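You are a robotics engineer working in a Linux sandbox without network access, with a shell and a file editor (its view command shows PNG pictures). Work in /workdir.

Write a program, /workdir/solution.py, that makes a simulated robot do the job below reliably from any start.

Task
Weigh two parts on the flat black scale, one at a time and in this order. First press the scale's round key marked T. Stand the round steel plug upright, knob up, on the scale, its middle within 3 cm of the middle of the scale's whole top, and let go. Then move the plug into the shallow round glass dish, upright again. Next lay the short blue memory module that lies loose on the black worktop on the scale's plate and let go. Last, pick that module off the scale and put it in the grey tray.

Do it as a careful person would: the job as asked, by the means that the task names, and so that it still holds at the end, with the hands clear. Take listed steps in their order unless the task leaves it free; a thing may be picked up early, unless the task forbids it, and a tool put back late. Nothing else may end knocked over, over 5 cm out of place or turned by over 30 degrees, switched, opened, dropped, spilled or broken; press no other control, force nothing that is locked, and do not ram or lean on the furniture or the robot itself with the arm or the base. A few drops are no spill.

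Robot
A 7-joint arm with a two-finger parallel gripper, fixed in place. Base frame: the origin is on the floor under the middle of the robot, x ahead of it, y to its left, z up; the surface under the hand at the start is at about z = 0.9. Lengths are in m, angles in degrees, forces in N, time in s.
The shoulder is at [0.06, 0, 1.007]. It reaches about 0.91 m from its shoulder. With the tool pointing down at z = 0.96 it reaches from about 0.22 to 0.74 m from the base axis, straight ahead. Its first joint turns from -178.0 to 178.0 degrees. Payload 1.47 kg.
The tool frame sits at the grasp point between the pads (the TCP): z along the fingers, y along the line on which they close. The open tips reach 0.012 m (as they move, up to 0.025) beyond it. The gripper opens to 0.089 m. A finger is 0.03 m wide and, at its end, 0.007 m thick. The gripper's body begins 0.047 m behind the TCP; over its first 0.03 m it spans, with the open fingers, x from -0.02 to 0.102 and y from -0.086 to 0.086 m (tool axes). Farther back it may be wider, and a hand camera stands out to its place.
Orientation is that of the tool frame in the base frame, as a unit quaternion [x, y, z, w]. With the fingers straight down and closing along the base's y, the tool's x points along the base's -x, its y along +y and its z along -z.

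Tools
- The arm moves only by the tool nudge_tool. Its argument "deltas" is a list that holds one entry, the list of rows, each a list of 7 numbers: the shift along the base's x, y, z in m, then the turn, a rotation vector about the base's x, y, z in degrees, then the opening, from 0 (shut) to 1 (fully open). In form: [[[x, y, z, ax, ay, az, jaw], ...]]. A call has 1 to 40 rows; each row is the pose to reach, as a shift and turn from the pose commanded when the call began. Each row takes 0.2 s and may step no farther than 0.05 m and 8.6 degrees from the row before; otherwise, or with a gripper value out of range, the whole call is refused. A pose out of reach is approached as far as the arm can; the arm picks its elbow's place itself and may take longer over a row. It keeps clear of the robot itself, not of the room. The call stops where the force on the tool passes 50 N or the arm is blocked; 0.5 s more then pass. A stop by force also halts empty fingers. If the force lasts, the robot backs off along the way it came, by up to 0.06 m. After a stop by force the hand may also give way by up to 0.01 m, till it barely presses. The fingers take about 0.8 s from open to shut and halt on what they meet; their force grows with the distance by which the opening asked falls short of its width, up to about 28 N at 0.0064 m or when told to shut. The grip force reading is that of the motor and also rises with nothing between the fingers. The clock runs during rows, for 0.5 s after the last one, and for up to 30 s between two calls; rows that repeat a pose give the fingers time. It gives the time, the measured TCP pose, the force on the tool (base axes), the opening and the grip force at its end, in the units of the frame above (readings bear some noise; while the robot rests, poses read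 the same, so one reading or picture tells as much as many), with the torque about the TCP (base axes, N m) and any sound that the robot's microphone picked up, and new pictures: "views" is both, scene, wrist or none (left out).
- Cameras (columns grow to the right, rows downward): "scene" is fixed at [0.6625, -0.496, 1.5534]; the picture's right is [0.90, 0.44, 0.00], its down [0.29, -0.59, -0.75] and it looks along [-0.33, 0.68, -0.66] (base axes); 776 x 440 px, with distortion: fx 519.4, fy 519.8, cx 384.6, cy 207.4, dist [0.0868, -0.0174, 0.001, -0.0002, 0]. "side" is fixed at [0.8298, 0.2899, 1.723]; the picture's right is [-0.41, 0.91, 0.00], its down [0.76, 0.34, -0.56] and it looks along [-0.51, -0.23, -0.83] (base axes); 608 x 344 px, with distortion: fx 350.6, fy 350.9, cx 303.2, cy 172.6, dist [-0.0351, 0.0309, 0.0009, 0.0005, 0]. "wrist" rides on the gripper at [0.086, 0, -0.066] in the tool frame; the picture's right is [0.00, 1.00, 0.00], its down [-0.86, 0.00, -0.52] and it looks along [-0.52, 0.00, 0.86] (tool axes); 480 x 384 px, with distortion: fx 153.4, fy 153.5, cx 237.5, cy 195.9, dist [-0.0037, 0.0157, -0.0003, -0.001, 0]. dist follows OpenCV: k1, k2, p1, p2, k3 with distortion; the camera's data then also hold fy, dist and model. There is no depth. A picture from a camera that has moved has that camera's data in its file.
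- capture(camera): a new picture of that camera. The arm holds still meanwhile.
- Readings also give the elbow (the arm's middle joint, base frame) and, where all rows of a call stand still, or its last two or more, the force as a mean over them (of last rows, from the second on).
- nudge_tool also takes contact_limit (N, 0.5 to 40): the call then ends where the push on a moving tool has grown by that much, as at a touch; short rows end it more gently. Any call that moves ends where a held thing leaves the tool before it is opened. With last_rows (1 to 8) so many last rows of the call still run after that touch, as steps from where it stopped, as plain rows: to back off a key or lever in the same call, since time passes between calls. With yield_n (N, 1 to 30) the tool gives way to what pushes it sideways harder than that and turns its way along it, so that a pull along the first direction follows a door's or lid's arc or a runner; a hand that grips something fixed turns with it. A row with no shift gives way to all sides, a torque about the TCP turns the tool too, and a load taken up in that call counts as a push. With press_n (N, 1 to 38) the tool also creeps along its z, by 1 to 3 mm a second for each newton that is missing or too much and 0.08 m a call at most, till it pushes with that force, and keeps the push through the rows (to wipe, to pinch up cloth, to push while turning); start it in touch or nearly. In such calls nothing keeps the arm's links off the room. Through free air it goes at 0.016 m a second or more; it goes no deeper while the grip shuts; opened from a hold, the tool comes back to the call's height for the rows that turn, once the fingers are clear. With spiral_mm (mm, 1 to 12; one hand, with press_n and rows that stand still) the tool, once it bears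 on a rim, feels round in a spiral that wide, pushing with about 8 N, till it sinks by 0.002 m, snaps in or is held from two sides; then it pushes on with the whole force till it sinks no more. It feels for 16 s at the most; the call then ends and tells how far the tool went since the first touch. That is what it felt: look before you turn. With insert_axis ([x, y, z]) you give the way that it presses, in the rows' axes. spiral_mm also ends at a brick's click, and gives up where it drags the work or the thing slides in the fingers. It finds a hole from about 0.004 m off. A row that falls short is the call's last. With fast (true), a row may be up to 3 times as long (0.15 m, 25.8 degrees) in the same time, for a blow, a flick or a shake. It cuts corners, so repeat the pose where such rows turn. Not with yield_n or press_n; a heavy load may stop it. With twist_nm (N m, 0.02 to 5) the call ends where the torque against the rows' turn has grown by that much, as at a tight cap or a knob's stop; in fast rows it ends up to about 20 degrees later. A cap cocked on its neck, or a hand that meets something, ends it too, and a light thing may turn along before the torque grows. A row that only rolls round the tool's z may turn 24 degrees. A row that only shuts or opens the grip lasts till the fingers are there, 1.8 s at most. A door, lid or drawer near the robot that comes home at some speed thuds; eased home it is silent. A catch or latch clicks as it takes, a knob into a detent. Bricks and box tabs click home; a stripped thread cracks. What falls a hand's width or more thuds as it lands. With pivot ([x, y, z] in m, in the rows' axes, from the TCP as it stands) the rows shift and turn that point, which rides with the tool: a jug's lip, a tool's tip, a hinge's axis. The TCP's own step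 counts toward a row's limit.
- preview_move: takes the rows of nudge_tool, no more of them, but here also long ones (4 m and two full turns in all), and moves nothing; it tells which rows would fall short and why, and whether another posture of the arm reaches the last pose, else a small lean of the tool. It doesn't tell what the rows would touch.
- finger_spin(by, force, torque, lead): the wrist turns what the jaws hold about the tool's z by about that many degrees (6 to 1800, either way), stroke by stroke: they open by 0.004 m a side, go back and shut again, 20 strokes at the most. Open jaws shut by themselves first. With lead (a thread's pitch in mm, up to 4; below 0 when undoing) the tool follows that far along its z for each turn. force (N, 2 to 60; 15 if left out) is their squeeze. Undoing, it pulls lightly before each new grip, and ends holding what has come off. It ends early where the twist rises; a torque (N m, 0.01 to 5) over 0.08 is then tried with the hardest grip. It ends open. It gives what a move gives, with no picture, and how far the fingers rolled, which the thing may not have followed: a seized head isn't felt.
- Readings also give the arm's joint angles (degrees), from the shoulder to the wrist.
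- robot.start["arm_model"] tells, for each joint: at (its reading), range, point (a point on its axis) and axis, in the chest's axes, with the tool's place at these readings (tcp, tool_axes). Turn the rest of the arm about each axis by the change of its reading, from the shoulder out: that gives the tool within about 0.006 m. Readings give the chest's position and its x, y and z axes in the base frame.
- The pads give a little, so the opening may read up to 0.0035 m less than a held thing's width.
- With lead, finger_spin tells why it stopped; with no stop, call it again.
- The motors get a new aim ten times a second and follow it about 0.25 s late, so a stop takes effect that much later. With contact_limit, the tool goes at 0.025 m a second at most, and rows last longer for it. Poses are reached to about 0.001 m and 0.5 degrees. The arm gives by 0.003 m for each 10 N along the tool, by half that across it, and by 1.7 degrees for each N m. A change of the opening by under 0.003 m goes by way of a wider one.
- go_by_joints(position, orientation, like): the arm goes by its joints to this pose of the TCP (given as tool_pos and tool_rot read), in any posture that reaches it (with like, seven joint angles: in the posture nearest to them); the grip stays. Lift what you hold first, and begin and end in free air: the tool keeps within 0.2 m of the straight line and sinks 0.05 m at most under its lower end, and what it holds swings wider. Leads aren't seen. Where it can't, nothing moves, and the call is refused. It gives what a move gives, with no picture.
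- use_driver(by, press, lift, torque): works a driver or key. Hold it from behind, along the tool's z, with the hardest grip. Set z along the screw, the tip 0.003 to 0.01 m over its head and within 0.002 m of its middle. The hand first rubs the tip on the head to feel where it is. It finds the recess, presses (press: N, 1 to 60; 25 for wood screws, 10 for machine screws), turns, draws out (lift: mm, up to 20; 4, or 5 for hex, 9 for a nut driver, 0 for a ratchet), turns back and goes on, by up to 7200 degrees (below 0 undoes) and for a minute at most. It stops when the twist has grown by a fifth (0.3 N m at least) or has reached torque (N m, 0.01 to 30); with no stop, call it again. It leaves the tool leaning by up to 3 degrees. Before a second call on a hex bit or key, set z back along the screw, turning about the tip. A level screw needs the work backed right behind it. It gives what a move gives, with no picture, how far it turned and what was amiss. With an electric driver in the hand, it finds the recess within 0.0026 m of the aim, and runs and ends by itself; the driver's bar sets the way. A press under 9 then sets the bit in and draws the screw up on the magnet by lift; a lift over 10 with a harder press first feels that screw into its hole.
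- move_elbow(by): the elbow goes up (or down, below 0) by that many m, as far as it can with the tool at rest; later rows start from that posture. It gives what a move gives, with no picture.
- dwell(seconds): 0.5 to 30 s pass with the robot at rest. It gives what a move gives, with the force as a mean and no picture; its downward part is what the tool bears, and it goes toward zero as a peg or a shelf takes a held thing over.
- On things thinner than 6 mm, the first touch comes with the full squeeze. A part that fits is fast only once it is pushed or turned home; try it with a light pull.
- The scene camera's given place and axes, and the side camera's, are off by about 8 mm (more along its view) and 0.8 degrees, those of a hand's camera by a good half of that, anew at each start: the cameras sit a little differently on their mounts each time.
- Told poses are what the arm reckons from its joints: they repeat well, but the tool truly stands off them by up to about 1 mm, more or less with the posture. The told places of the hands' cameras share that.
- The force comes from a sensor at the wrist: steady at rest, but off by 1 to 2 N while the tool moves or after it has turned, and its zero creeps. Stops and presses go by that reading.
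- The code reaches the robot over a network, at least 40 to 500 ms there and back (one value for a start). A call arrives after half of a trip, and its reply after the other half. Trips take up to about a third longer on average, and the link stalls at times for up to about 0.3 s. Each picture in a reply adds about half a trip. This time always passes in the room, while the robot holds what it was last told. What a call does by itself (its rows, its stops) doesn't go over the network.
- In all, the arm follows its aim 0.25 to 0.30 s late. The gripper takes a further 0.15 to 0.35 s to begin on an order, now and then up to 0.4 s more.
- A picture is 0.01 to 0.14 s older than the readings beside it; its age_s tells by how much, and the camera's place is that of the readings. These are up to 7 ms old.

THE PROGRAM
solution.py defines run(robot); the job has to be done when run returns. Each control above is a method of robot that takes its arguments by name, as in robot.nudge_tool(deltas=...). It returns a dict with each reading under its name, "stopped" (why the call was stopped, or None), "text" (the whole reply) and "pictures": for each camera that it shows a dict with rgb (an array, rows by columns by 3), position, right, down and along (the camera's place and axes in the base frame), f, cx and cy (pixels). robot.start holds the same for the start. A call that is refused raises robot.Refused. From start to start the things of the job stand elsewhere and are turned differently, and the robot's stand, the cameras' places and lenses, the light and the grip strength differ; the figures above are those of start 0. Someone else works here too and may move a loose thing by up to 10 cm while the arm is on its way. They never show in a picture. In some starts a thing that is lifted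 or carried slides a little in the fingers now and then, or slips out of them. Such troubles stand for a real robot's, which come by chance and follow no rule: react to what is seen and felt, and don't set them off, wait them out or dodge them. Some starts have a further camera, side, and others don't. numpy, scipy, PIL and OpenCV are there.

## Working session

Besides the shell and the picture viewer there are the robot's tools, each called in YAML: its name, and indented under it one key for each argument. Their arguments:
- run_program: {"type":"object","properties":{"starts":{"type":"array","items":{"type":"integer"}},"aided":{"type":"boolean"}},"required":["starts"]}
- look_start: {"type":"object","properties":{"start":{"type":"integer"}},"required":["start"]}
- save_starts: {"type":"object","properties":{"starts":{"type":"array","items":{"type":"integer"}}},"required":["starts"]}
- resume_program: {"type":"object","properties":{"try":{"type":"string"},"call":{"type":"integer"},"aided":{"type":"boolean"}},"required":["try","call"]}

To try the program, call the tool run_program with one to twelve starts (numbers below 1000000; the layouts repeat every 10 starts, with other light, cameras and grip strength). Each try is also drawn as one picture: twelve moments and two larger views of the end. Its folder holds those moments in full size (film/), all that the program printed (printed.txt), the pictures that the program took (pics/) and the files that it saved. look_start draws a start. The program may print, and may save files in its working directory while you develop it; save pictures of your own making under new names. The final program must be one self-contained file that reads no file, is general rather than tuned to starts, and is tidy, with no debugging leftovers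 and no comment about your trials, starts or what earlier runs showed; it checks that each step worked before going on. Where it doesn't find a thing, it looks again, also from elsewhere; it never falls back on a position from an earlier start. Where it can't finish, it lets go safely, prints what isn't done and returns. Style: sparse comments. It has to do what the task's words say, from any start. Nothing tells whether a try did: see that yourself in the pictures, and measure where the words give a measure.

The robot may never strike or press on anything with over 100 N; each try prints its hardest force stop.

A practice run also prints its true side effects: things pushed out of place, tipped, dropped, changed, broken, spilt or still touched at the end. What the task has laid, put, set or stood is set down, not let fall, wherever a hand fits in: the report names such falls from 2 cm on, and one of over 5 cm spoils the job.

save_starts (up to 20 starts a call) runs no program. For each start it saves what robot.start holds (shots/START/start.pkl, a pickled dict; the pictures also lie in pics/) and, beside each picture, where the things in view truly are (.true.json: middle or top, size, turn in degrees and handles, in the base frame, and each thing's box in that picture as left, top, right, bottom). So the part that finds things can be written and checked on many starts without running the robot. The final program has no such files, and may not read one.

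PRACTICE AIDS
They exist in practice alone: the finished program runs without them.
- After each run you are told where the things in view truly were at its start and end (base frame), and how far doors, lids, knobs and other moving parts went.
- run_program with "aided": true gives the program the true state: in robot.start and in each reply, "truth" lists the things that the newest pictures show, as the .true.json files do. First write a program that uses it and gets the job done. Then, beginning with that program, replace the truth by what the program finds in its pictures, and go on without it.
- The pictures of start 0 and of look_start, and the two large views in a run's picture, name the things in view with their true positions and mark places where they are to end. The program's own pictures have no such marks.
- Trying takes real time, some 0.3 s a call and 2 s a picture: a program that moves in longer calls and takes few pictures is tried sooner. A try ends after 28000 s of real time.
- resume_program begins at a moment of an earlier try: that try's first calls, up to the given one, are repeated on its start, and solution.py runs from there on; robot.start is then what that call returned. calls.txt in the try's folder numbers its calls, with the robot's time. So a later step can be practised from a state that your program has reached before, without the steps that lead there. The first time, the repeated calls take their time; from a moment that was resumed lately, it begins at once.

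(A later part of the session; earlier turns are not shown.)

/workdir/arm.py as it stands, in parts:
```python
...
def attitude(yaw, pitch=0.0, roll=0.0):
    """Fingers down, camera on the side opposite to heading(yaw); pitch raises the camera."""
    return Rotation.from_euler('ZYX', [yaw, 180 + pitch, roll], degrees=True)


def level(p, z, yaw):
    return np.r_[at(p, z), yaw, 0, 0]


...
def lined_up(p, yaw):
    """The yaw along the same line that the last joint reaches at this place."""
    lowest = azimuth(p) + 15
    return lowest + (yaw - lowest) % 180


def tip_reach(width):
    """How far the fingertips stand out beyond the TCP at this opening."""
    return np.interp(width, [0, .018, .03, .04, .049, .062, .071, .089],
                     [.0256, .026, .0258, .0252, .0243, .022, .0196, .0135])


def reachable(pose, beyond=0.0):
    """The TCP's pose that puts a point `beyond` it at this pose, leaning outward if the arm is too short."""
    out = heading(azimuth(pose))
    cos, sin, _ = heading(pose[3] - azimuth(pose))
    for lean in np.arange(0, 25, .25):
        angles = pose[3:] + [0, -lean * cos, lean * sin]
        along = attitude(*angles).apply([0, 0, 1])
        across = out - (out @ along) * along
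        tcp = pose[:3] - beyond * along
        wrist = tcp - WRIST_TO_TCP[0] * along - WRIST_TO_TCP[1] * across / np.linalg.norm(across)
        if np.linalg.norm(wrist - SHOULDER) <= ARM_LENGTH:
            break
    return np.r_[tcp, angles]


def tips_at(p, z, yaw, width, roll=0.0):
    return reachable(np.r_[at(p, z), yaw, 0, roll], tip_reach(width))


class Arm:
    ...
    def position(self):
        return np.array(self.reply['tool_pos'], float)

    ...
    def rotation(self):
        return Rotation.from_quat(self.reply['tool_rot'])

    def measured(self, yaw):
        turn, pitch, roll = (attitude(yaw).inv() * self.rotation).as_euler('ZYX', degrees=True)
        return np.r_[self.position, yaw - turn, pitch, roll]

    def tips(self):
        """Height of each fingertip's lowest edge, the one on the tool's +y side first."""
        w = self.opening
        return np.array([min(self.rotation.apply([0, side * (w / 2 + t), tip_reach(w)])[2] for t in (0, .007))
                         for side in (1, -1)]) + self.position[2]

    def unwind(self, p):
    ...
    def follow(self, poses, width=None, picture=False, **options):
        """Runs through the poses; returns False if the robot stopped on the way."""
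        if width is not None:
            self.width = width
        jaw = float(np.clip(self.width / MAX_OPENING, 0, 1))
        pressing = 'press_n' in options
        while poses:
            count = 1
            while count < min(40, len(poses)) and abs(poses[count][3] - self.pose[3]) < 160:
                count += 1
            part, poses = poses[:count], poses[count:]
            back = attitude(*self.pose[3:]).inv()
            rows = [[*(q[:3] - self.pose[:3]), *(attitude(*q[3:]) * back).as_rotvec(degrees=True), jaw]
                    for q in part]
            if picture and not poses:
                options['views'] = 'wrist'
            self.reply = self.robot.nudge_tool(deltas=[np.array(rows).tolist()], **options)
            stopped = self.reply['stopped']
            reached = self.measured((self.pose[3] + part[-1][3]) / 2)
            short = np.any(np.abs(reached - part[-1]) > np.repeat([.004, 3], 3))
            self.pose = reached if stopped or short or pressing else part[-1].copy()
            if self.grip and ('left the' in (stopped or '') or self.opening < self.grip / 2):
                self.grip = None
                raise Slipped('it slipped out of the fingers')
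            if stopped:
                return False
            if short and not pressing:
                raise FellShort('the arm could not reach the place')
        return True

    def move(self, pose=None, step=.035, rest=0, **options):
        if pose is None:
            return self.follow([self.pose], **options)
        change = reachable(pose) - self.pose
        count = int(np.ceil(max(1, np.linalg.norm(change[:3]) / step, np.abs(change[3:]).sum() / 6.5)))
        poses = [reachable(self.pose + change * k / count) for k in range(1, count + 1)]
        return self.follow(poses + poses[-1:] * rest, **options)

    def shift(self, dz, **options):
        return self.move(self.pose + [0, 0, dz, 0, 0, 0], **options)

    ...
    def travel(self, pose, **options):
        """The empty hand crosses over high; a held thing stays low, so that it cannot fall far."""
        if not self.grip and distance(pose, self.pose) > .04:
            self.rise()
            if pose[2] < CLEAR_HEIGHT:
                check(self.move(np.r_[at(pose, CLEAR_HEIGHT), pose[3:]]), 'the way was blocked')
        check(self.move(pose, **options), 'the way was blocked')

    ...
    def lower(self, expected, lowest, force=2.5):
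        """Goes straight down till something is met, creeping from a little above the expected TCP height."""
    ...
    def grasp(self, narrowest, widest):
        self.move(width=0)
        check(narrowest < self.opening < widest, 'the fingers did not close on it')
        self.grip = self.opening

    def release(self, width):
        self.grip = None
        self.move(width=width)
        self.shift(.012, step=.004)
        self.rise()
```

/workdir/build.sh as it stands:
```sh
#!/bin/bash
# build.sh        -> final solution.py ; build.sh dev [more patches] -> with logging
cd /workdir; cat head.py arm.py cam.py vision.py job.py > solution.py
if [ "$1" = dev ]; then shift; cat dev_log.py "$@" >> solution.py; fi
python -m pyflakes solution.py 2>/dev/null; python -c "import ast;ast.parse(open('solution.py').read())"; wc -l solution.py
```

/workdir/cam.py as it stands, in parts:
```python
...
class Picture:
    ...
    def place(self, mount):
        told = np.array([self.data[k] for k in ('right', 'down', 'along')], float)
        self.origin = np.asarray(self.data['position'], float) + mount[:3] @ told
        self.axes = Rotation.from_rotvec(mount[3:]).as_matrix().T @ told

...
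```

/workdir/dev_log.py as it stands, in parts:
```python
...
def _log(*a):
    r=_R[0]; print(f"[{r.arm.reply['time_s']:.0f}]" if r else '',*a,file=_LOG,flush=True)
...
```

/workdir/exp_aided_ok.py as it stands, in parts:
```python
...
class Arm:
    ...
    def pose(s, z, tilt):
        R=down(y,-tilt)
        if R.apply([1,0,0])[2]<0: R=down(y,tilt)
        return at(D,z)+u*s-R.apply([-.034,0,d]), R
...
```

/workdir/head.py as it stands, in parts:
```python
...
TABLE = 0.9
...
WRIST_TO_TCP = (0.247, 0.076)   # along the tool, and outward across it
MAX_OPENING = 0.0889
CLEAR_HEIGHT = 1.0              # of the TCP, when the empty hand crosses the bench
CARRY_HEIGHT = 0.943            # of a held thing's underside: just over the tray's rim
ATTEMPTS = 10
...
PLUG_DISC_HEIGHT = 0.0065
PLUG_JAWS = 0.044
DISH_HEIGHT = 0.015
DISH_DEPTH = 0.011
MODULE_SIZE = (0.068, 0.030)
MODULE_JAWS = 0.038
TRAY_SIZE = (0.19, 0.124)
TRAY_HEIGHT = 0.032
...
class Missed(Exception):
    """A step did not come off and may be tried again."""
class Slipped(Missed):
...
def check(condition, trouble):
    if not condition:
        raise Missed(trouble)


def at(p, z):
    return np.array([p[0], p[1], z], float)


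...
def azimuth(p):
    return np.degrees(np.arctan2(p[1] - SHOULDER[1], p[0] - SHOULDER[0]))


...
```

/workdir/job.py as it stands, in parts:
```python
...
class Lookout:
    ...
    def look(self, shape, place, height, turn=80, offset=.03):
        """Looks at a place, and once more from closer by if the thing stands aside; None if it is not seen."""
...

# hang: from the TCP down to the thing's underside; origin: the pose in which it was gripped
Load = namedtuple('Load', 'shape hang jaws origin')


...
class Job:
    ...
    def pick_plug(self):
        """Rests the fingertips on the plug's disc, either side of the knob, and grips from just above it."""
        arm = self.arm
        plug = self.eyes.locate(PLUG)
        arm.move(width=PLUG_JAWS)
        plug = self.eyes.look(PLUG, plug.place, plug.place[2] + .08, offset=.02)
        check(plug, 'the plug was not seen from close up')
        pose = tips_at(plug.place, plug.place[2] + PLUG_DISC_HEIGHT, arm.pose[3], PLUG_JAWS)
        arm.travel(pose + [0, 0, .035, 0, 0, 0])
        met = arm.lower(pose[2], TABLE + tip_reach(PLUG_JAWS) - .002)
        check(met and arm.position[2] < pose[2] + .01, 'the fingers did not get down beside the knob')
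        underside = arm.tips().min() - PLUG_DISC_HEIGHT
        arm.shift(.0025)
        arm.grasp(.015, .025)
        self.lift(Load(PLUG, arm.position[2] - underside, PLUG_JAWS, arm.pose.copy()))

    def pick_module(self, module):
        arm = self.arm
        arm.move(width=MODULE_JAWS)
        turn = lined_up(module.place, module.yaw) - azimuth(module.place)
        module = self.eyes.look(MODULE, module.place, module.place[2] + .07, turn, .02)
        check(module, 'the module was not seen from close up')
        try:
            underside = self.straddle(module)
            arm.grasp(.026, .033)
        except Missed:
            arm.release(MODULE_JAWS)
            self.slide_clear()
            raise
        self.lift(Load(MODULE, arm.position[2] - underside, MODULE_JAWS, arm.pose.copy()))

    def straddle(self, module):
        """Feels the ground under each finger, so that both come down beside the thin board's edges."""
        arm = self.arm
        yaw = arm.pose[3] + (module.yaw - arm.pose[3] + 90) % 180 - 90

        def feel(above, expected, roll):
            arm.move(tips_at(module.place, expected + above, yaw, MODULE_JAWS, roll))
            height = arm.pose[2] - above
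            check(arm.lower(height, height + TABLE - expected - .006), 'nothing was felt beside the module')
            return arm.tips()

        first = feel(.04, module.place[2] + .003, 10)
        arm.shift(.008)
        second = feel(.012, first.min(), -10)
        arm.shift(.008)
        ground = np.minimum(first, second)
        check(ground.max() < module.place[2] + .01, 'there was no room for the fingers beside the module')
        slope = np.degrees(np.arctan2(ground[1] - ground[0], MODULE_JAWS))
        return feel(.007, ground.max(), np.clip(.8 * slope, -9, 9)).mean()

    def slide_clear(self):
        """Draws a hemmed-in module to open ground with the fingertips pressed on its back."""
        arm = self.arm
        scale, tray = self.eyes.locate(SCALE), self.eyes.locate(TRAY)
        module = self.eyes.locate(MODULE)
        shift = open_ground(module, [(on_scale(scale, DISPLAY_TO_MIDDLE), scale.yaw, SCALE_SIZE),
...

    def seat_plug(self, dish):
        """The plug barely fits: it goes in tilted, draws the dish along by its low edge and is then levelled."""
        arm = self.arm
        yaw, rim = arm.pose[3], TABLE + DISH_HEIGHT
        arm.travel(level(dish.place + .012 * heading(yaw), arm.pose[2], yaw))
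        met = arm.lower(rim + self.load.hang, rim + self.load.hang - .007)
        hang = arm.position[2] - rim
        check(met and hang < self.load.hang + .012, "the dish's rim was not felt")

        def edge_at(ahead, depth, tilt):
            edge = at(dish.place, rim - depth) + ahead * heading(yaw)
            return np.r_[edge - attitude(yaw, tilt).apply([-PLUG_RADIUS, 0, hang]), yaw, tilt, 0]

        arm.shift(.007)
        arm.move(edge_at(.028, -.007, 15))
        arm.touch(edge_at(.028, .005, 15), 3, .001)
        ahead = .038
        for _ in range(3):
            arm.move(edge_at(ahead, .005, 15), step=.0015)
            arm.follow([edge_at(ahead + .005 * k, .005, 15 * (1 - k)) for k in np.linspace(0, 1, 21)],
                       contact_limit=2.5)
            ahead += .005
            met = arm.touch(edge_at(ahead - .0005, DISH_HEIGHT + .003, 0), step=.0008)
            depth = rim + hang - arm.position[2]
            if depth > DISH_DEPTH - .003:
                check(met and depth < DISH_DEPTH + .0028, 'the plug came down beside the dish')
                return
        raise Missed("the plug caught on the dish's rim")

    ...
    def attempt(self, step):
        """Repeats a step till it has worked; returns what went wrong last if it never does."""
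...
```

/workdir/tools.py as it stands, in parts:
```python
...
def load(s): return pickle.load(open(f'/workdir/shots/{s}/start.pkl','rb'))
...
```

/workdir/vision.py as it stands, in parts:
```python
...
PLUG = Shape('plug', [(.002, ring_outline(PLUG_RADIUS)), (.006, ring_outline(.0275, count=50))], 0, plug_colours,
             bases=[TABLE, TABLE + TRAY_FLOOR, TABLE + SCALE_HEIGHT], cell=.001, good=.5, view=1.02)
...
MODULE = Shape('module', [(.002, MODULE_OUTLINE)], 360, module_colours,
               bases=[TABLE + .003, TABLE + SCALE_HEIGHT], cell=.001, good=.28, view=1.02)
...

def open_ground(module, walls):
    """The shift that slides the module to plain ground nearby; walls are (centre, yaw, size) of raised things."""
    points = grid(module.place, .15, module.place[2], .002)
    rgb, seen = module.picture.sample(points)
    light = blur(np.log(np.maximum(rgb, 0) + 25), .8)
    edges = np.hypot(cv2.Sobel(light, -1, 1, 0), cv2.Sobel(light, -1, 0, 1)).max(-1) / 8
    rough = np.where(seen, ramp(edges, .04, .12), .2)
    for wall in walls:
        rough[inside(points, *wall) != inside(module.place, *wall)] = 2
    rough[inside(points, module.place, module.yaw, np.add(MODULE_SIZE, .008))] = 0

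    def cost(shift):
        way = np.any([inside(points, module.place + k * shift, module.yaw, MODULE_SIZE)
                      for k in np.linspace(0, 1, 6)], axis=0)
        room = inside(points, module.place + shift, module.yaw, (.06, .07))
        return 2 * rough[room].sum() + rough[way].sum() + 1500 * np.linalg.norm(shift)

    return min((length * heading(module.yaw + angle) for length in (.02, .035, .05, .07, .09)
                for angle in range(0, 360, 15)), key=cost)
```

View /workdir/v/slot.png

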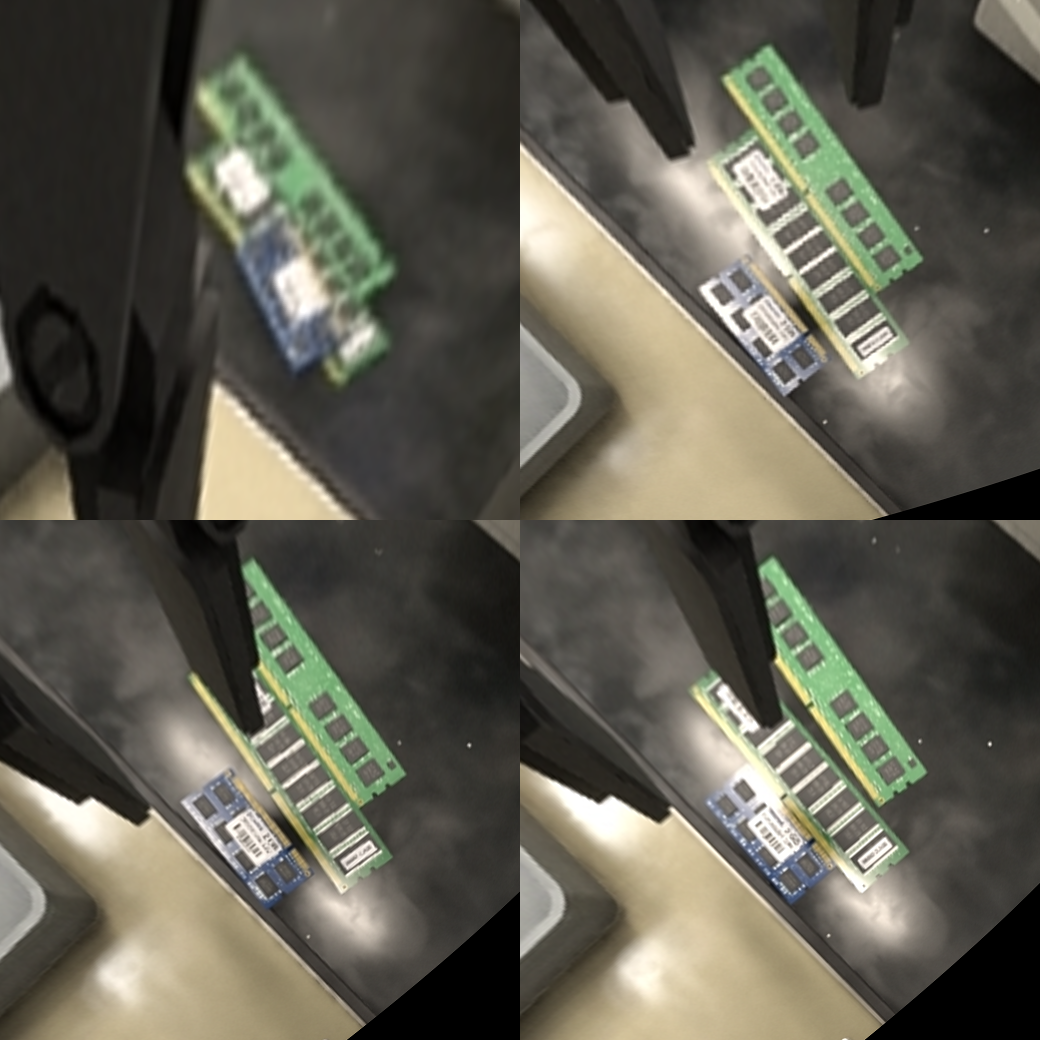

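```bash
cd /workdir
sed -n 80,100p runs/010_start22/calls.txt | cut -c1-200; python - <<'E'
from tools import *
s=load(2)
for j in s['arm_model']['joints'] if isinstance(s['arm_model'],dict) and 'joints' in s['arm_model'] else [s['arm_model']]: print(j)
E
```

```text
80 198.8 s nudge_tool
81 200.2 s nudge_tool
82 201.8 s nudge_tool
83 203.5 s nudge_tool
84 204.6 s nudge_tool
85 206.3 s nudge_tool
86 207.9 s nudge_tool
87 209.0 s nudge_tool
88 211.8 s nudge_tool
89 216.2 s nudge_tool
90 218.2 s nudge_tool
91 219.9 s nudge_tool
92 221.7 s nudge_tool
93 223.7 s nudge_tool
94 226.8 s nudge_tool
95 230.8 s nudge_tool
96 231.8 s nudge_tool
97 233.5 s nudge_tool
98 234.7 s nudge_tool
99 237.9 s nudge_tool
100 238.9 s nudge_tool
{'at': [86.06, -37.32, -39.94, 103.0, -23.84, 105.86, -134.56], 'range': [[-175.0, 175.0], [-116.0, 118.0], [-175.0, 175.0], [-3.0, 181.0], [-175.0, 175.0], [-95.0, 178.0], [-175.0, 175.0]], 'point': [[0.06, 0.0, 0.0], [0.06, 0.0, 0.0], [0.0478, -0.1772, 0.233], [0.0836, -0.1476, 0.2574], [0.3233, 0.0514, 0.4194], [0.3233, 0.0514, 0.4194], [0.3766, 0.1057, 0.3225]], 'axis': [[0.0, 0.0, 1.0], [-0.9976, 0.0686, 0.0], [-0.0416, -0.6048, 0.7953], [-0.7299, 0.562, 0.3892], [0.6742, 0.6858, 0.2741], [-0.7132, 0.701, 0.0005], [0.0003, 0.001, -1.0]], 'slides': [False, False, False, False, False, False, False], 'tcp': [0.3766, 0.1059, 0.1727], 'tool_axes': [[-1.0, -0.0009, -0.0003], [-0.0009, 1.0, 0.001], [0.0003, 0.001, -1.0]]}
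```

```bash
cd /workdir && python - <<'E'
import cv2
a=cv2.imread('runs/010_start22/pics/118_wrist.png'); b=cv2.imread('runs/010_start22/pics/005_scene.png')
a=cv2.resize(a,None,fx=2,fy=2,interpolation=cv2.INTER_CUBIC)
cv2.imwrite('v/a.png',a)
E
ls runs/010_start22/film
```

```text
00_0s.png
01_21s.png
02_47s.png
03_69s.png
04_98s.png
05_130s.png
06_165s.png
07_212s.png
08_267s.png
09_318s.png
10_397s.png
11_492s.png
```

View /workdir/v/a.png

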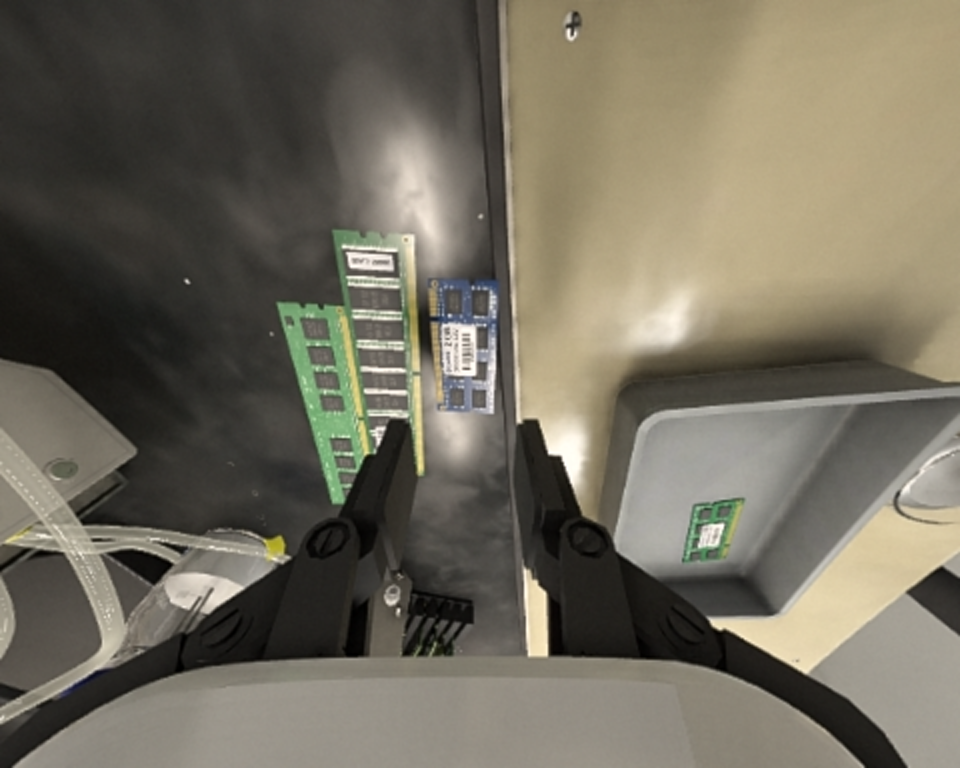

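```bash
cd /workdir && mkdir -p old && cp head.py arm.py cam.py vision.py job.py old/ && python - <<'E'
import re
def sub(f,a,b):
    s=open(f).read(); assert s.count(a)==1,(f,a,s.count(a)); open(f,'w').write(s.replace(a,b))
s=open('vision.py').read(); i=s.index('\n\ndef open_ground'); open('vision.py','w').write(s[:i])
sub('head.py',"MAX_OPENING = 0.0889\n","MAX_OPENING = 0.0889\nFINGER_WIDTH = 0.03\n")
sub('head.py',"PLUG_JAWS = 0.044\n","")
sub('head.py',"MODULE_JAWS = 0.038\n","")
sub('arm.py','''def level(p, z, yaw):
    return np.r_[at(p, z), yaw, 0, 0]
''','''def pose_at(p, z, yaw, pitch=0.0, roll=0.0):
    return np.r_[at(p, z), yaw, pitch, roll]
''')
sub('arm.py','''def reachable(pose, beyond=0.0):
    """The TCP's pose that puts a point `beyond` it at this pose, leaning outward if the arm is too short."""''',
'''def reachable(pose, point=(0, 0, 0)):
    """The TCP's pose that puts a point of the tool at this pose, leaning outward if the arm is too short."""''')
sub('arm.py',"tcp = pose[:3] - beyond * along","tcp = pose[:3] - attitude(*angles).apply(point)")
sub('arm.py','''def tips_at(p, z, yaw, width, roll=0.0):
    return reachable(np.r_[at(p, z), yaw, 0, roll], tip_reach(width))
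''','''def tips_at(p, z, yaw, width, pitch=0.0, roll=0.0):
    """The pose with the fingertips either side of a place; of a pitched hand, their low corners."""
    corner = .003 - FINGER_WIDTH / 2 if pitch else 0
    return reachable(pose_at(p, z, yaw, pitch, roll), (corner, 0, tip_reach(width)))
''')
sub('arm.py','''        return np.array([min(self.rotation.apply([0, side * (w / 2 + t), tip_reach(w)])[2] for t in (0, .007))
                         for side in (1, -1)]) + self.position[2]
''','''        corners = np.array([(x * FINGER_WIDTH, w / 2 + y, tip_reach(w)) for x in (-.5, .5) for y in (0, .007)])
        return self.position[2] + [self.rotation.apply(corners * [1, side, 1])[:, 2].min() for side in (1, -1)]
''')
s=open('job.py').read().replace('level(','pose_at('); open('job.py','w').write(s)
sub('job.py','''# hang: from the TCP down to the thing's underside; origin: the pose in which it was gripped
Load = namedtuple('Load', 'shape hang jaws origin')
''','''# width: of the thing between the fingers; jaws: the opening to go round it
Grip = namedtuple('Grip', 'shape width jaws pitch')
# hang: from the TCP down to the thing's underside; origin: the pose in which it was gripped
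Load = namedtuple('Load', 'grip hang origin')

BY_KNOB = Grip(PLUG, .020, .044, 0)
BY_SIDES = Grip(MODULE, MODULE_SIZE[1], .038, 0)
BY_ENDS = Grip(MODULE, MODULE_SIZE[0], .077, 20)    # only the tips' corners go down, so it needs little room
''')
s=open('job.py').read()
i=s.index('    def pick_module'); j=s.index('    def seat_plug')
s=s[:i]+'''    def pick_module(self, module):
        """Takes it by its long sides or, where those are hemmed in, by its ends."""
        arm = self.arm
        for grip, turn in ((BY_SIDES, 0), (BY_ENDS, 90), (BY_ENDS, -90)):
            arm.move(width=BY_SIDES.jaws)
            along = lined_up(module.place, module.yaw) - azimuth(module.place)
            module = self.eyes.look(MODULE, module.place, module.place[2] + .07, along, .02)
            check(module, 'the module was not seen from close up')
            yaw = arm.pose[3] + (module.yaw - arm.pose[3] + 90) % 180 - 90 + turn
            if not 8 < yaw - azimuth(module.place) < 352:
                continue
            try:
                return self.lift(grip, self.straddle(module, grip, yaw))
            except Slipped:
                raise
            except Missed:
                arm.release(grip.jaws)
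        raise Missed('the fingers got no hold of the module')

    def straddle(self, module, grip, yaw):
        """Feels the ground under each finger, so that both come down beside the thin board's edges."""
        arm = self.arm
        tilt = np.degrees(.0066 / grip.jaws)

        def feel(above, expected, roll):
            arm.move(tips_at(module.place, expected + above, yaw, grip.jaws, grip.pitch, roll), width=grip.jaws)
            height = arm.pose[2] - above
            check(arm.lower(height, height + TABLE - expected - .006), 'nothing was felt beside the module')
            return arm.tips()

        first = feel(.04, module.place[2] + .003, tilt)
        arm.shift(.008)
        second = feel(.012, first.min(), -tilt)
        arm.shift(.008)
        ground = np.minimum(first, second)
        check(ground.max() < module.place[2] + .01, 'there was no room for the fingers beside the module')
        slope = np.degrees(np.arctan2(ground[1] - ground[0], grip.jaws))
        underside = feel(.007, ground.max(), np.clip(.8 * slope, -tilt, tilt)).mean()
        if grip is BY_ENDS:
            arm.shift(.0015)    # wide fingers stretch out as they shut
        return underside

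    def lift(self, grip, underside):
        arm = self.arm
        arm.grasp(grip.width - .005, grip.width + .004)
        self.load = Load(grip, arm.position[2] - underside, arm.pose.copy())
        arm.shift(.009, step=.003)
        arm.move(pose_at(arm.pose, CARRY_HEIGHT + self.load.hang, arm.pose[3], grip.pitch))

    def set_down(self, place, yaw, surface):
        arm, grip = self.arm, self.load.grip
        height = surface + self.load.hang
        arm.travel(pose_at(place, arm.pose[2], yaw, grip.pitch))
        met = arm.lower(height, height - .008)
        check(met and arm.position[2] < height + .011, f'the {grip.shape.name} found no level place')
        self.let_go()

    def let_go(self):
        grip, self.load = self.load.grip, None
        self.eyes.last[grip.shape.name] = self.arm.position
        if grip is BY_SIDES:
            self.arm.grip = None
            self.arm.shift(.001)    # opening fingers that touch the ground would drag it
        self.arm.release(grip.jaws)

'''+s[j:]
s=s.replace('PLUG_JAWS','BY_KNOB.jaws')
s=s.replace('''        arm.grasp(.015, .025)
        self.lift(Load(PLUG, arm.position[2] - underside, BY_KNOB.jaws, arm.pose.copy()))
''','''        self.lift(BY_KNOB, underside)
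''')
open('job.py','w').write(s)
E
grep -n "level(" *.py | grep -v "^solution\|^exp\|^t_\|^dev_collect"; cat > dev_args.py <<'E'

MOUNT=[0.00329, 0.00596, 0.00345, -0.00354, 0.00708, -0.00106]
STEPS=['weigh_module','store_module']
ATTEMPTS=2
E
cat > dev_resume.py <<'E'

def run(robot):
    job=Job(robot); _R[0]=job
    job.eyes.mount=np.array(MOUNT); job.along_bench=135
    job.eyes.last.update(scale=np.array([.576,-.06,.9]),module=np.array([.61,.255,.9]),tray=np.array([.425,.241,.9]))
    job.arm.release(.038)
    for st in STEPS:
        e=job.attempt(getattr(job,st)); print(st,e)
        if e: break
E
./build.sh dev dev_args.py dev_resume.py
```

```text
949 solution.py
```

resume_program:
  try: "010_start22"
  call: 87

```text
start 22: the program crashed; ended at 355 s after 64 calls; force stops 0; side effects: none; picture: runs/012_start22/film.png
truly, at the start (base frame, m): bench scale tare button middle [0.615, -0.099, 0.919], slid to -0.0 (shut 0.0, open 0.002); plug middle [0.403, 0.038, 0.913], turned -64.0 degrees; bench scale pan top [0.649, 0.013, 0.918], turned -45.0 degrees; glass dish middle [0.352, 0.126, 0.907], turned 137.0 degrees; laptop memory module middle [0.631, 0.268, 0.905], turned 117.0 degrees; laptop tray middle [0.425, 0.241, 0.916], turned -45.0 degrees; bench scale middle [0.636, 0.0, 0.909], turned -45.0 degrees; pump plug middle [0.837, -0.12, 1.07], turned -45.0 degrees
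truly, at the end (base frame, m): bench scale tare button middle [0.615, -0.099, 0.919], slid to -0.0 (shut 0.0, open 0.002); plug middle [0.347, 0.133, 0.917], turned -13.0 degrees; bench scale pan top [0.649, 0.013, 0.918], turned -45.0 degrees; glass dish middle [0.347, 0.133, 0.907], turned 141.0 degrees; laptop memory module middle [0.614, 0.042, 0.92], turned -1.0 degrees; laptop tray middle [0.425, 0.241, 0.916], turned -45.0 degrees; bench scale middle [0.636, 0.0, 0.909], turned -45.0 degrees; memory module middle [0.626, 0.29, 0.902], turned -52.0 degrees; memory module middle [0.634, 0.333, 0.901], turned -54.0 degrees; pump cord middle [0.849, 0.181, 0.918]; laptop memory module middle [0.386, 0.253, 0.905], turned -38.0 degrees; thick silicone tubing middle [0.723, 0.344, 0.969]; pump plug middle [0.837, -0.12, 1.07], turned -45.0 degrees; thick silicone tubing middle [0.796, 0.33, 1.023]; white tube clamp middle [0.755, 0.374, 0.988], turned to -0.0 degrees (shut 0.0, open 60.0); luer collar middle [0.779, 0.36, 1.092], turned -40.0 degrees
truly, parts that move: bench scale tare button slides from 0 (shut) to 2 (open) mm: -0 at the start, -0 to -0 on the way, -0 at the end; white tube clamp turns from 0 (shut) to 60 (open) degrees: -0 at the start, -0 to -0 on the way, -0 at the end; reverse key slides from 0 (shut) to 2 (open) mm: -0 at the start, -0 to -0 on the way, -0 at the end; zero key slides from 0 (shut) to 2 (open) mm: -0 at the start, -0 to -0 on the way, -0 at the end; run key slides from 0 (shut) to 2 (open) mm: -0 at the start, -0 to -0 on the way, -0 at the end; tube clamp catch slides from 0 (shut) to 5 (open) mm: -0 at the start, -0 to -0 on the way, -0 at the end
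es.look(TRAY._replace(good=.36), tray.place, self.arm.pose[2], crosswise, .035)
  File "solution.py", line 600, in look
    found = find(self.snap(pose_at(place + offset * heading(yaw), height, yaw)), shape, place, .12)
                 ~~~~~~~~~^^^^^^^^^^^^^^^^^^^^^^^^^^^^^^^^^^^^^^^^^^^^^^^^^^^^^
  File "solution.py", line 578, in snap
    self.arm.travel(pose, rest=1, picture=True)
    ~~~~~~~~~~~~~~~^^^^^^^^^^^^^^^^^^^^^^^^^^^^
  File "solution.py", line 218, in travel
    check(self.move(pose, **options), 'the way was blocked')
          ~~~~~~~~~^^^^^^^^^^^^^^^^^
  File "solution.py", line 203, in move
    return self.follow(poses + poses[-1:] * rest, **options)
           ~~~~~~~~~~~^^^^^^^^^^^^^^^^^^^^^^^^^^^^^^^^^^^^^^
  File "solution.py", line 923, in _f
    try: ok=_follow(self,poses,*a,**k)
            ~~~~~~~^^^^^^^^^^^^^^^^^^^
  File "solution.py", line 190, in follow
    raise Slipped('it slipped out of the fingers')
<run_path>.Slipped: it slipped out of the fingers

During handling of the above exception, another exception occurred:

Traceback (most recent call last):
  File "solution.py", line 948, in run
    e=job.attempt(getattr(job,st)); print(st,e)
  File "solution.py", line 935, in _a
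    _R[0]=self; _log('STEP',step.__name__); return _att(self,step)
                                                   ~~~~^^^^^^^^^^^
  File "solution.py", line 875, in attempt
    self.clear_hand()
    ~~~~~~~~~~~~~~~^^
  File "solution.py", line 859, in clear_hand
    self.let_go()
    ~~~~~~~~~~~^^
  File "solution.py", line 815, in let_go
    self.arm.shift(.001)    # opening fingers that touch the ground would drag it
    ~~~~~~~~~~~~~~^^^^^^
  File "solution.py", line 206, in shift
    return self.move(self.pose + [0, 0, dz, 0, 0, 0], **options)
           ~~~~~~~~~^^^^^^^^^^^^^^^^^^^^^^^^^^^^^^^^^^^^^^^^^^^^
  File "solution.py", line 203, in move
    return self.follow(poses + poses[-1:] * rest, **options)
           ~~~~~~~~~~~^^^^^^^^^^^^^^^^^^^^^^^^^^^^^^^^^^^^^^
  File "solution.py", line 923, in _f
    try: ok=_follow(self,poses,*a,**k)
            ~~~~~~~^^^^^^^^^^^^^^^^^^^
  File "solution.py", line 194, in follow
    raise FellShort('the arm could not reach the place')
<run_path>.FellShort: the arm could not reach the place
```

```bash
cd /workdir; cat runs/012_start22/log.txt; tail -12 runs/012_start22/calls.txt
```

```text
[211] STEP weigh_module
[214]   find scale [ 0.576 -0.06   0.9  ] y45 s0.74 d0 
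[219]   find module [0.606 0.253 0.903] y129 s0.64 d4 
[222]   find module [0.606 0.254 0.903] y129 s0.66 d1 
[233]     stop stopped in row 17: the force [0.603, 0.2507, 0.9321, 128.7218, 0.0045, 9.804] tips [0.9027 0.9104]
[240]     stop stopped in row 12: the force [0.6101, 0.2568, 0.9308, 128.9817, 0.0275, -9.6513] tips [0.909  0.9015]
[247]     stop stopped in row 17: the force [0.6073, 0.2538, 0.928, 128.9208, 0.0173, -1.8972] tips [0.9033 0.9018]
[248] MISS the fingers did not close on it None [0.6073 0.2538 0.9279] 0.0
[248]     grasp 0.0
[255]   find module [0.612 0.257 0.903] y128 s0.54 d7 
[269]     stop stopped in row 22: the force [0.617, 0.2586, 0.924, 218.1869, 19.8419, 4.8829] tips [0.8987 0.9055]
[275]     stop stopped in row 10: the force [0.6159, 0.2619, 0.9238, 217.6799, 20.278, -4.5274] tips [0.9051 0.8988]
[281]     stop stopped in row 14: the force [0.6169, 0.2595, 0.9208, 218.2977, 19.8968, 0.044] tips [0.8992 0.8992]
[284]     grasp 0.0675
[299]     stop stopped in row 19: the force [0.65, 0.0133, 0.9412, 81.3612, 20.0094, -0.0406] tips [0.9168 0.9167]
[308]   find module [0.651 0.018 0.918] y351 s0.65 d5 
[310]   find scale [ 0.576 -0.061  0.9  ] y45 s0.76 d1 
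[310] STEP store_module
[315]   find tray [0.425 0.238 0.9  ] y135 s0.68 d3 
[318]   find module [0.651 0.019 0.918] y351 s0.65 d1 
[325]   find module [0.651 0.019 0.918] y351 s0.65 d0 
[334]     stop stopped in row 18: the force [0.6494, 0.0151, 0.9458, 171.1639, -0.2765, 9.525] tips [0.9165 0.9238]
[341]     stop stopped in row 11: the force [0.6512, 0.0228, 0.9458, 171.3631, -0.0839, -9.5527] tips [0.9239 0.9165]
[347]     stop stopped in row 15: the force [0.6508, 0.0186, 0.9423, 171.0534, 0.2374, -0.0964] tips [0.9169 0.9169]
[349]     grasp 0.0301
[353] SLIP [0.5951 0.0657 0.9703] 0.0
140 335.1 s nudge_tool
141 336.9 s nudge_tool
142 338.1 s nudge_tool
143 341.2 s nudge_tool
144 342.2 s nudge_tool
145 343.6 s nudge_tool
146 347.3 s nudge_tool
147 348.9 s nudge_tool
148 350.5 s nudge_tool
149 351.7 s nudge_tool
150 353.3 s nudge_tool
151 354.5 s nudge_tool
```

View /workdir/runs/012_start22/film.png

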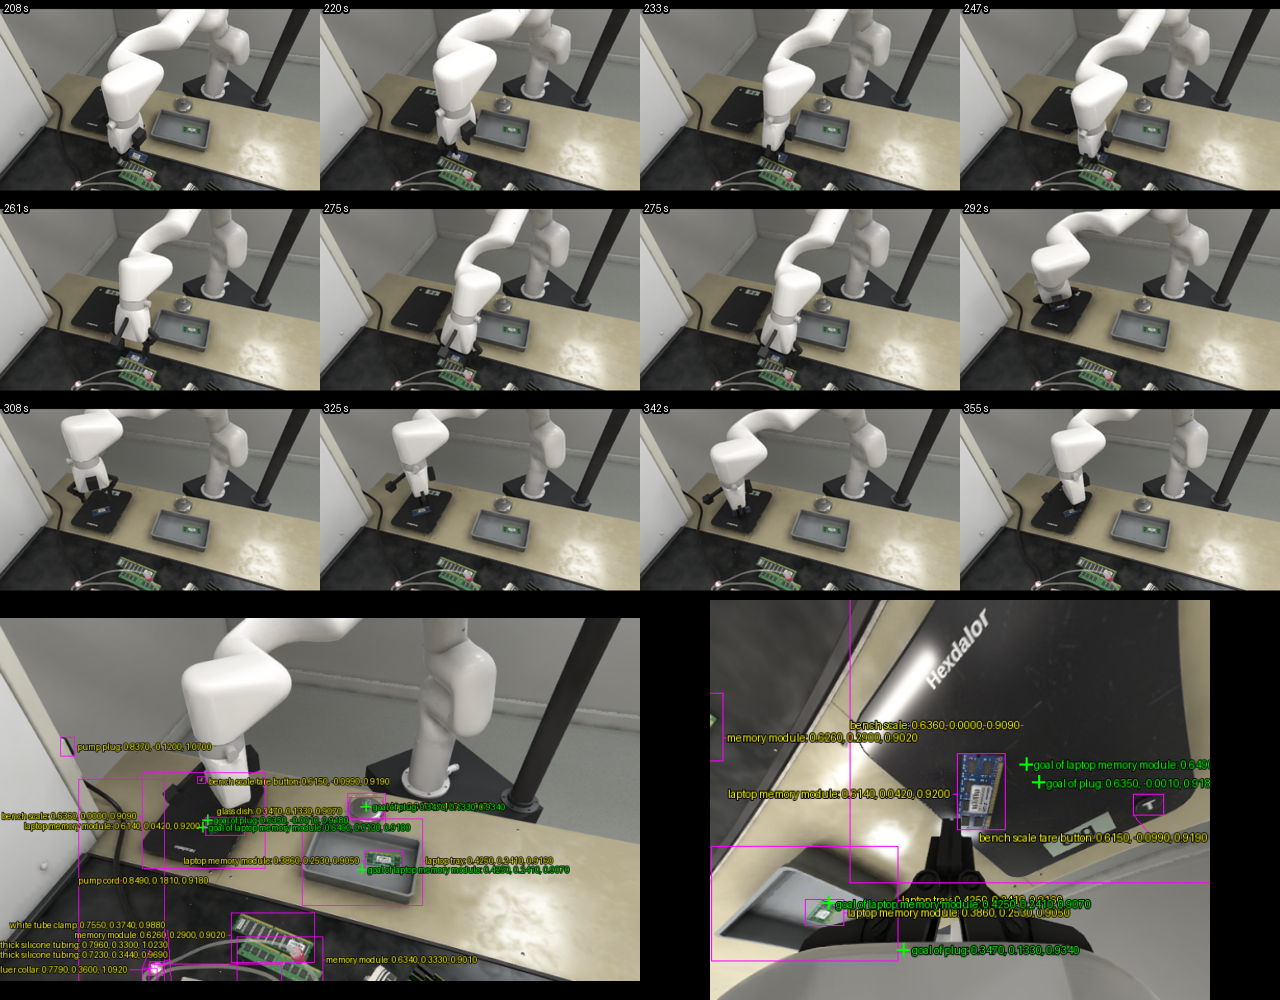

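```bash
cd /workdir
python - <<'E'
def sub(f,a,b):
    s=open(f).read(); assert s.count(a)==1,(f,a,s.count(a)); open(f,'w').write(s.replace(a,b))
sub('arm.py','''            stopped = self.reply['stopped']
            reached = self.measured((self.pose[3] + part[-1][3]) / 2)
            short = np.any(np.abs(reached - part[-1]) > np.repeat([.004, 3], 3))
            self.pose = reached if stopped or short or pressing else part[-1].copy()
            if self.grip and ('left the' in (stopped or '') or self.opening < self.grip / 2):
                self.grip = None
                raise Slipped('it slipped out of the fingers')
            if stopped:
                return False
            if short and not pressing:
''','''            stopped = self.reply['stopped']
            slipped = self.grip and ('left the' in (stopped or '') or self.opening < self.grip / 2)
            if slipped:
                self.reply = self.robot.dwell(seconds=1)
            reached = self.measured((self.pose[3] + part[-1][3]) / 2)
            short = np.any(np.abs(reached - part[-1]) > np.repeat([.004, 3], 3))
            self.pose = reached if stopped or short else part[-1].copy()
            if slipped:
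                self.grip = None
                raise Slipped('it slipped out of the fingers')
            if stopped:
                return False
            if short:
''')
sub('arm.py',"        pressing = 'press_n' in options\n","")
E
cat > dev_trace.py <<'E'

class _Spy:
    def __init__(s,r): s._r=r
    def __getattr__(s,k):
        a=getattr(s._r,k)
        if k not in('nudge_tool','dwell'): return a
        def f(**kw):
            r=a(**kw); _log('      ',k,np.round(kw['deltas'][0][-1],4).tolist() if k=='nudge_tool' else '',r['tool_pos'],r['tool_rot'],r['opening'],r['stopped']); return r
        return f
_run0=run
def run(robot): _run0(_Spy(robot))
E
sed -i "s/STEPS=.*/STEPS=['store_module']/" dev_args.py; sed -i "s/module=np.array(\[.61,.255,.9\])/module=np.array([.65,.018,.9])/" dev_resume.py; grep -n "31[0-9]\.\|30[0-9]\." runs/012_start22/calls.txt; ./build.sh dev dev_args.py dev_resume.py dev_trace.py
```

```text
127:127 300.2 s nudge_tool
128:128 301.9 s nudge_tool
129:129 303.1 s nudge_tool
130:130 305.9 s dwell
131:131 307.8 s nudge_tool
132:132 310.3 s nudge_tool
133:133 314.8 s nudge_tool
134:134 318.3 s nudge_tool
962 solution.py
```

resume_program:
  try: "012_start22"
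  call: 132

```text
start 22: the program ran to its end; ended at 378 s after 29 calls; force stops 0; side effects: none; picture: runs/013_start22/film.png
truly, at the start (base frame, m): bench scale tare button middle [0.615, -0.099, 0.919], slid to -0.0 (shut 0.0, open 0.002); plug middle [0.403, 0.038, 0.913], turned -64.0 degrees; bench scale pan top [0.649, 0.013, 0.918], turned -45.0 degrees; glass dish middle [0.352, 0.126, 0.907], turned 137.0 degrees; laptop memory module middle [0.631, 0.268, 0.905], turned 117.0 degrees; laptop tray middle [0.425, 0.241, 0.916], turned -45.0 degrees; bench scale middle [0.636, 0.0, 0.909], turned -45.0 degrees; pump plug middle [0.837, -0.12, 1.07], turned -45.0 degrees
truly, at the end (base frame, m): bench scale tare button middle [0.615, -0.099, 0.919], slid to -0.0 (shut 0.0, open 0.002); plug middle [0.347, 0.133, 0.917], turned -13.0 degrees; bench scale pan top [0.649, 0.013, 0.918], turned -45.0 degrees; glass dish middle [0.347, 0.133, 0.907], turned 141.0 degrees; laptop memory module middle [0.457, 0.212, 0.906], turned -44.0 degrees; laptop tray middle [0.425, 0.241, 0.916], turned -45.0 degrees; laptop memory module middle [0.386, 0.253, 0.905], turned -38.0 degrees; flow cell middle [0.563, 0.453, 0.943], turned -66.0 degrees; memory module middle [0.626, 0.29, 0.902], turned -52.0 degrees; thin PTFE tubing middle [0.607, 0.428, 0.972]; memory module middle [0.634, 0.333, 0.901], turned -54.0 degrees; memory module middle [0.458, 0.515, 0.933], turned -71.0 degrees; memory module middle [0.467, 0.521, 0.92], turned -71.0 degrees; memory module middle [0.442, 0.527, 0.919], turned -71.0 degrees; memory module middle [0.429, 0.531, 0.919], turned -71.0 degrees; slotted board rack middle [0.453, 0.529, 0.915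], turned -71.0 degrees
truly, parts that move: bench scale tare button slides from 0 (shut) to 2 (open) mm: -0 at the start, -0 to -0 on the way, -0 at the end; white tube clamp turns from 0 (shut) to 60 (open) degrees: -0 at the start, -0 to -0 on the way, -0 at the end; reverse key slides from 0 (shut) to 2 (open) mm: -0 at the start, -0 to -0 on the way, -0 at the end; zero key slides from 0 (shut) to 2 (open) mm: -0 at the start, -0 to -0 on the way, -0 at the end; run key slides from 0 (shut) to 2 (open) mm: -0 at the start, -0 to -0 on the way, -0 at the end
store_module None
```

```bash
cd /workdir && cat > solution.py <<'E'
def run(robot):
    r=robot.start
    def show(t,r): print(t,r['time_s'],r['tool_pos'],r['tool_rot'],r['opening'],r['stopped'])
    show('start',r)
    show('dwell',robot.dwell(seconds=1))
    show('zero',robot.nudge_tool(deltas=[[[0,0,0,0,0,0,0]]]))
    show('zero',robot.nudge_tool(deltas=[[[0,0,0,0,0,0,0]]]))
    show('up',robot.nudge_tool(deltas=[[[0,0,.01,0,0,0,0]]]))
E
```

```text
(no output)
```

resume_program:
  try: "012_start22"
  call: 150

```text
start 22: the program ran to its end; ended at 360 s after 4 calls; force stops 0; side effects: laptop memory is still touched; picture: runs/014_start22/film.png
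truly, at the start (base frame, m): bench scale tare button middle [0.615, -0.099, 0.919], slid to -0.0 (shut 0.0, open 0.002); plug middle [0.403, 0.038, 0.913], turned -64.0 degrees; bench scale pan top [0.649, 0.013, 0.918], turned -45.0 degrees; glass dish middle [0.352, 0.126, 0.907], turned 137.0 degrees; laptop memory module middle [0.631, 0.268, 0.905], turned 117.0 degrees; laptop tray middle [0.425, 0.241, 0.916], turned -45.0 degrees; bench scale middle [0.636, 0.0, 0.909], turned -45.0 degrees; pump plug middle [0.837, -0.12, 1.07], turned -45.0 degrees
truly, at the end (base frame, m): bench scale tare button middle [0.615, -0.099, 0.919], slid to -0.0 (shut 0.0, open 0.002); plug middle [0.347, 0.133, 0.917], turned -13.0 degrees; bench scale pan top [0.649, 0.013, 0.918], turned -45.0 degrees; glass dish middle [0.347, 0.133, 0.907], turned 141.0 degrees; laptop memory module middle [0.399, 0.213, 0.956], turned 45.0 degrees; laptop tray middle [0.425, 0.241, 0.916], turned -45.0 degrees; laptop memory module middle [0.386, 0.253, 0.905], turned -38.0 degrees; memory module middle [0.626, 0.29, 0.902], turned -52.0 degrees; memory module middle [0.634, 0.333, 0.901], turned -54.0 degrees; flow cell middle [0.563, 0.453, 0.943], turned -66.0 degrees; memory module middle [0.458, 0.515, 0.933], turned -71.0 degrees; memory module middle [0.442, 0.527, 0.919], turned -71.0 degrees; memory module middle [0.429, 0.531, 0.919], turned -71.0 degrees; bench scale middle [0.636, 0.0, 0.909], turned -45.0 degrees; slotted board rack middle [0.453, 0.529, 0.915], turned -71.0 degrees; memory module middle [0.47, 0.546, 0.919], turned -71.0 degrees
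truly, parts that move: bench scale tare button slides from 0 (shut) to 2 (open) mm: -0 at the start, -0 to -0 on the way, -0 at the end; white tube clamp turns from 0 (shut) to 60 (open) degrees: -0 at the start, -0 to -0 on the way, -0 at the end
start 354.8 [0.3996, 0.2131, 0.9689] [0.923, 0.384, -0.002, -0.004] 0.0301 None
dwell 356.7 [0.3996, 0.2131, 0.9688] [0.923, 0.384, 0.001, 0.0] 0.0301 None
zero 357.7 [0.3996, 0.213, 0.9688] [0.923, 0.384, 0.001, 0.0] 0.0301 None
zero 358.8 [0.3996, 0.213, 0.9688] [0.923, 0.384, 0.001, 0.0] 0.0301 None
up 359.9 [0.3995, 0.2129, 0.9789] [0.923, 0.384, 0.002, -0.001] 0.0301 None
```

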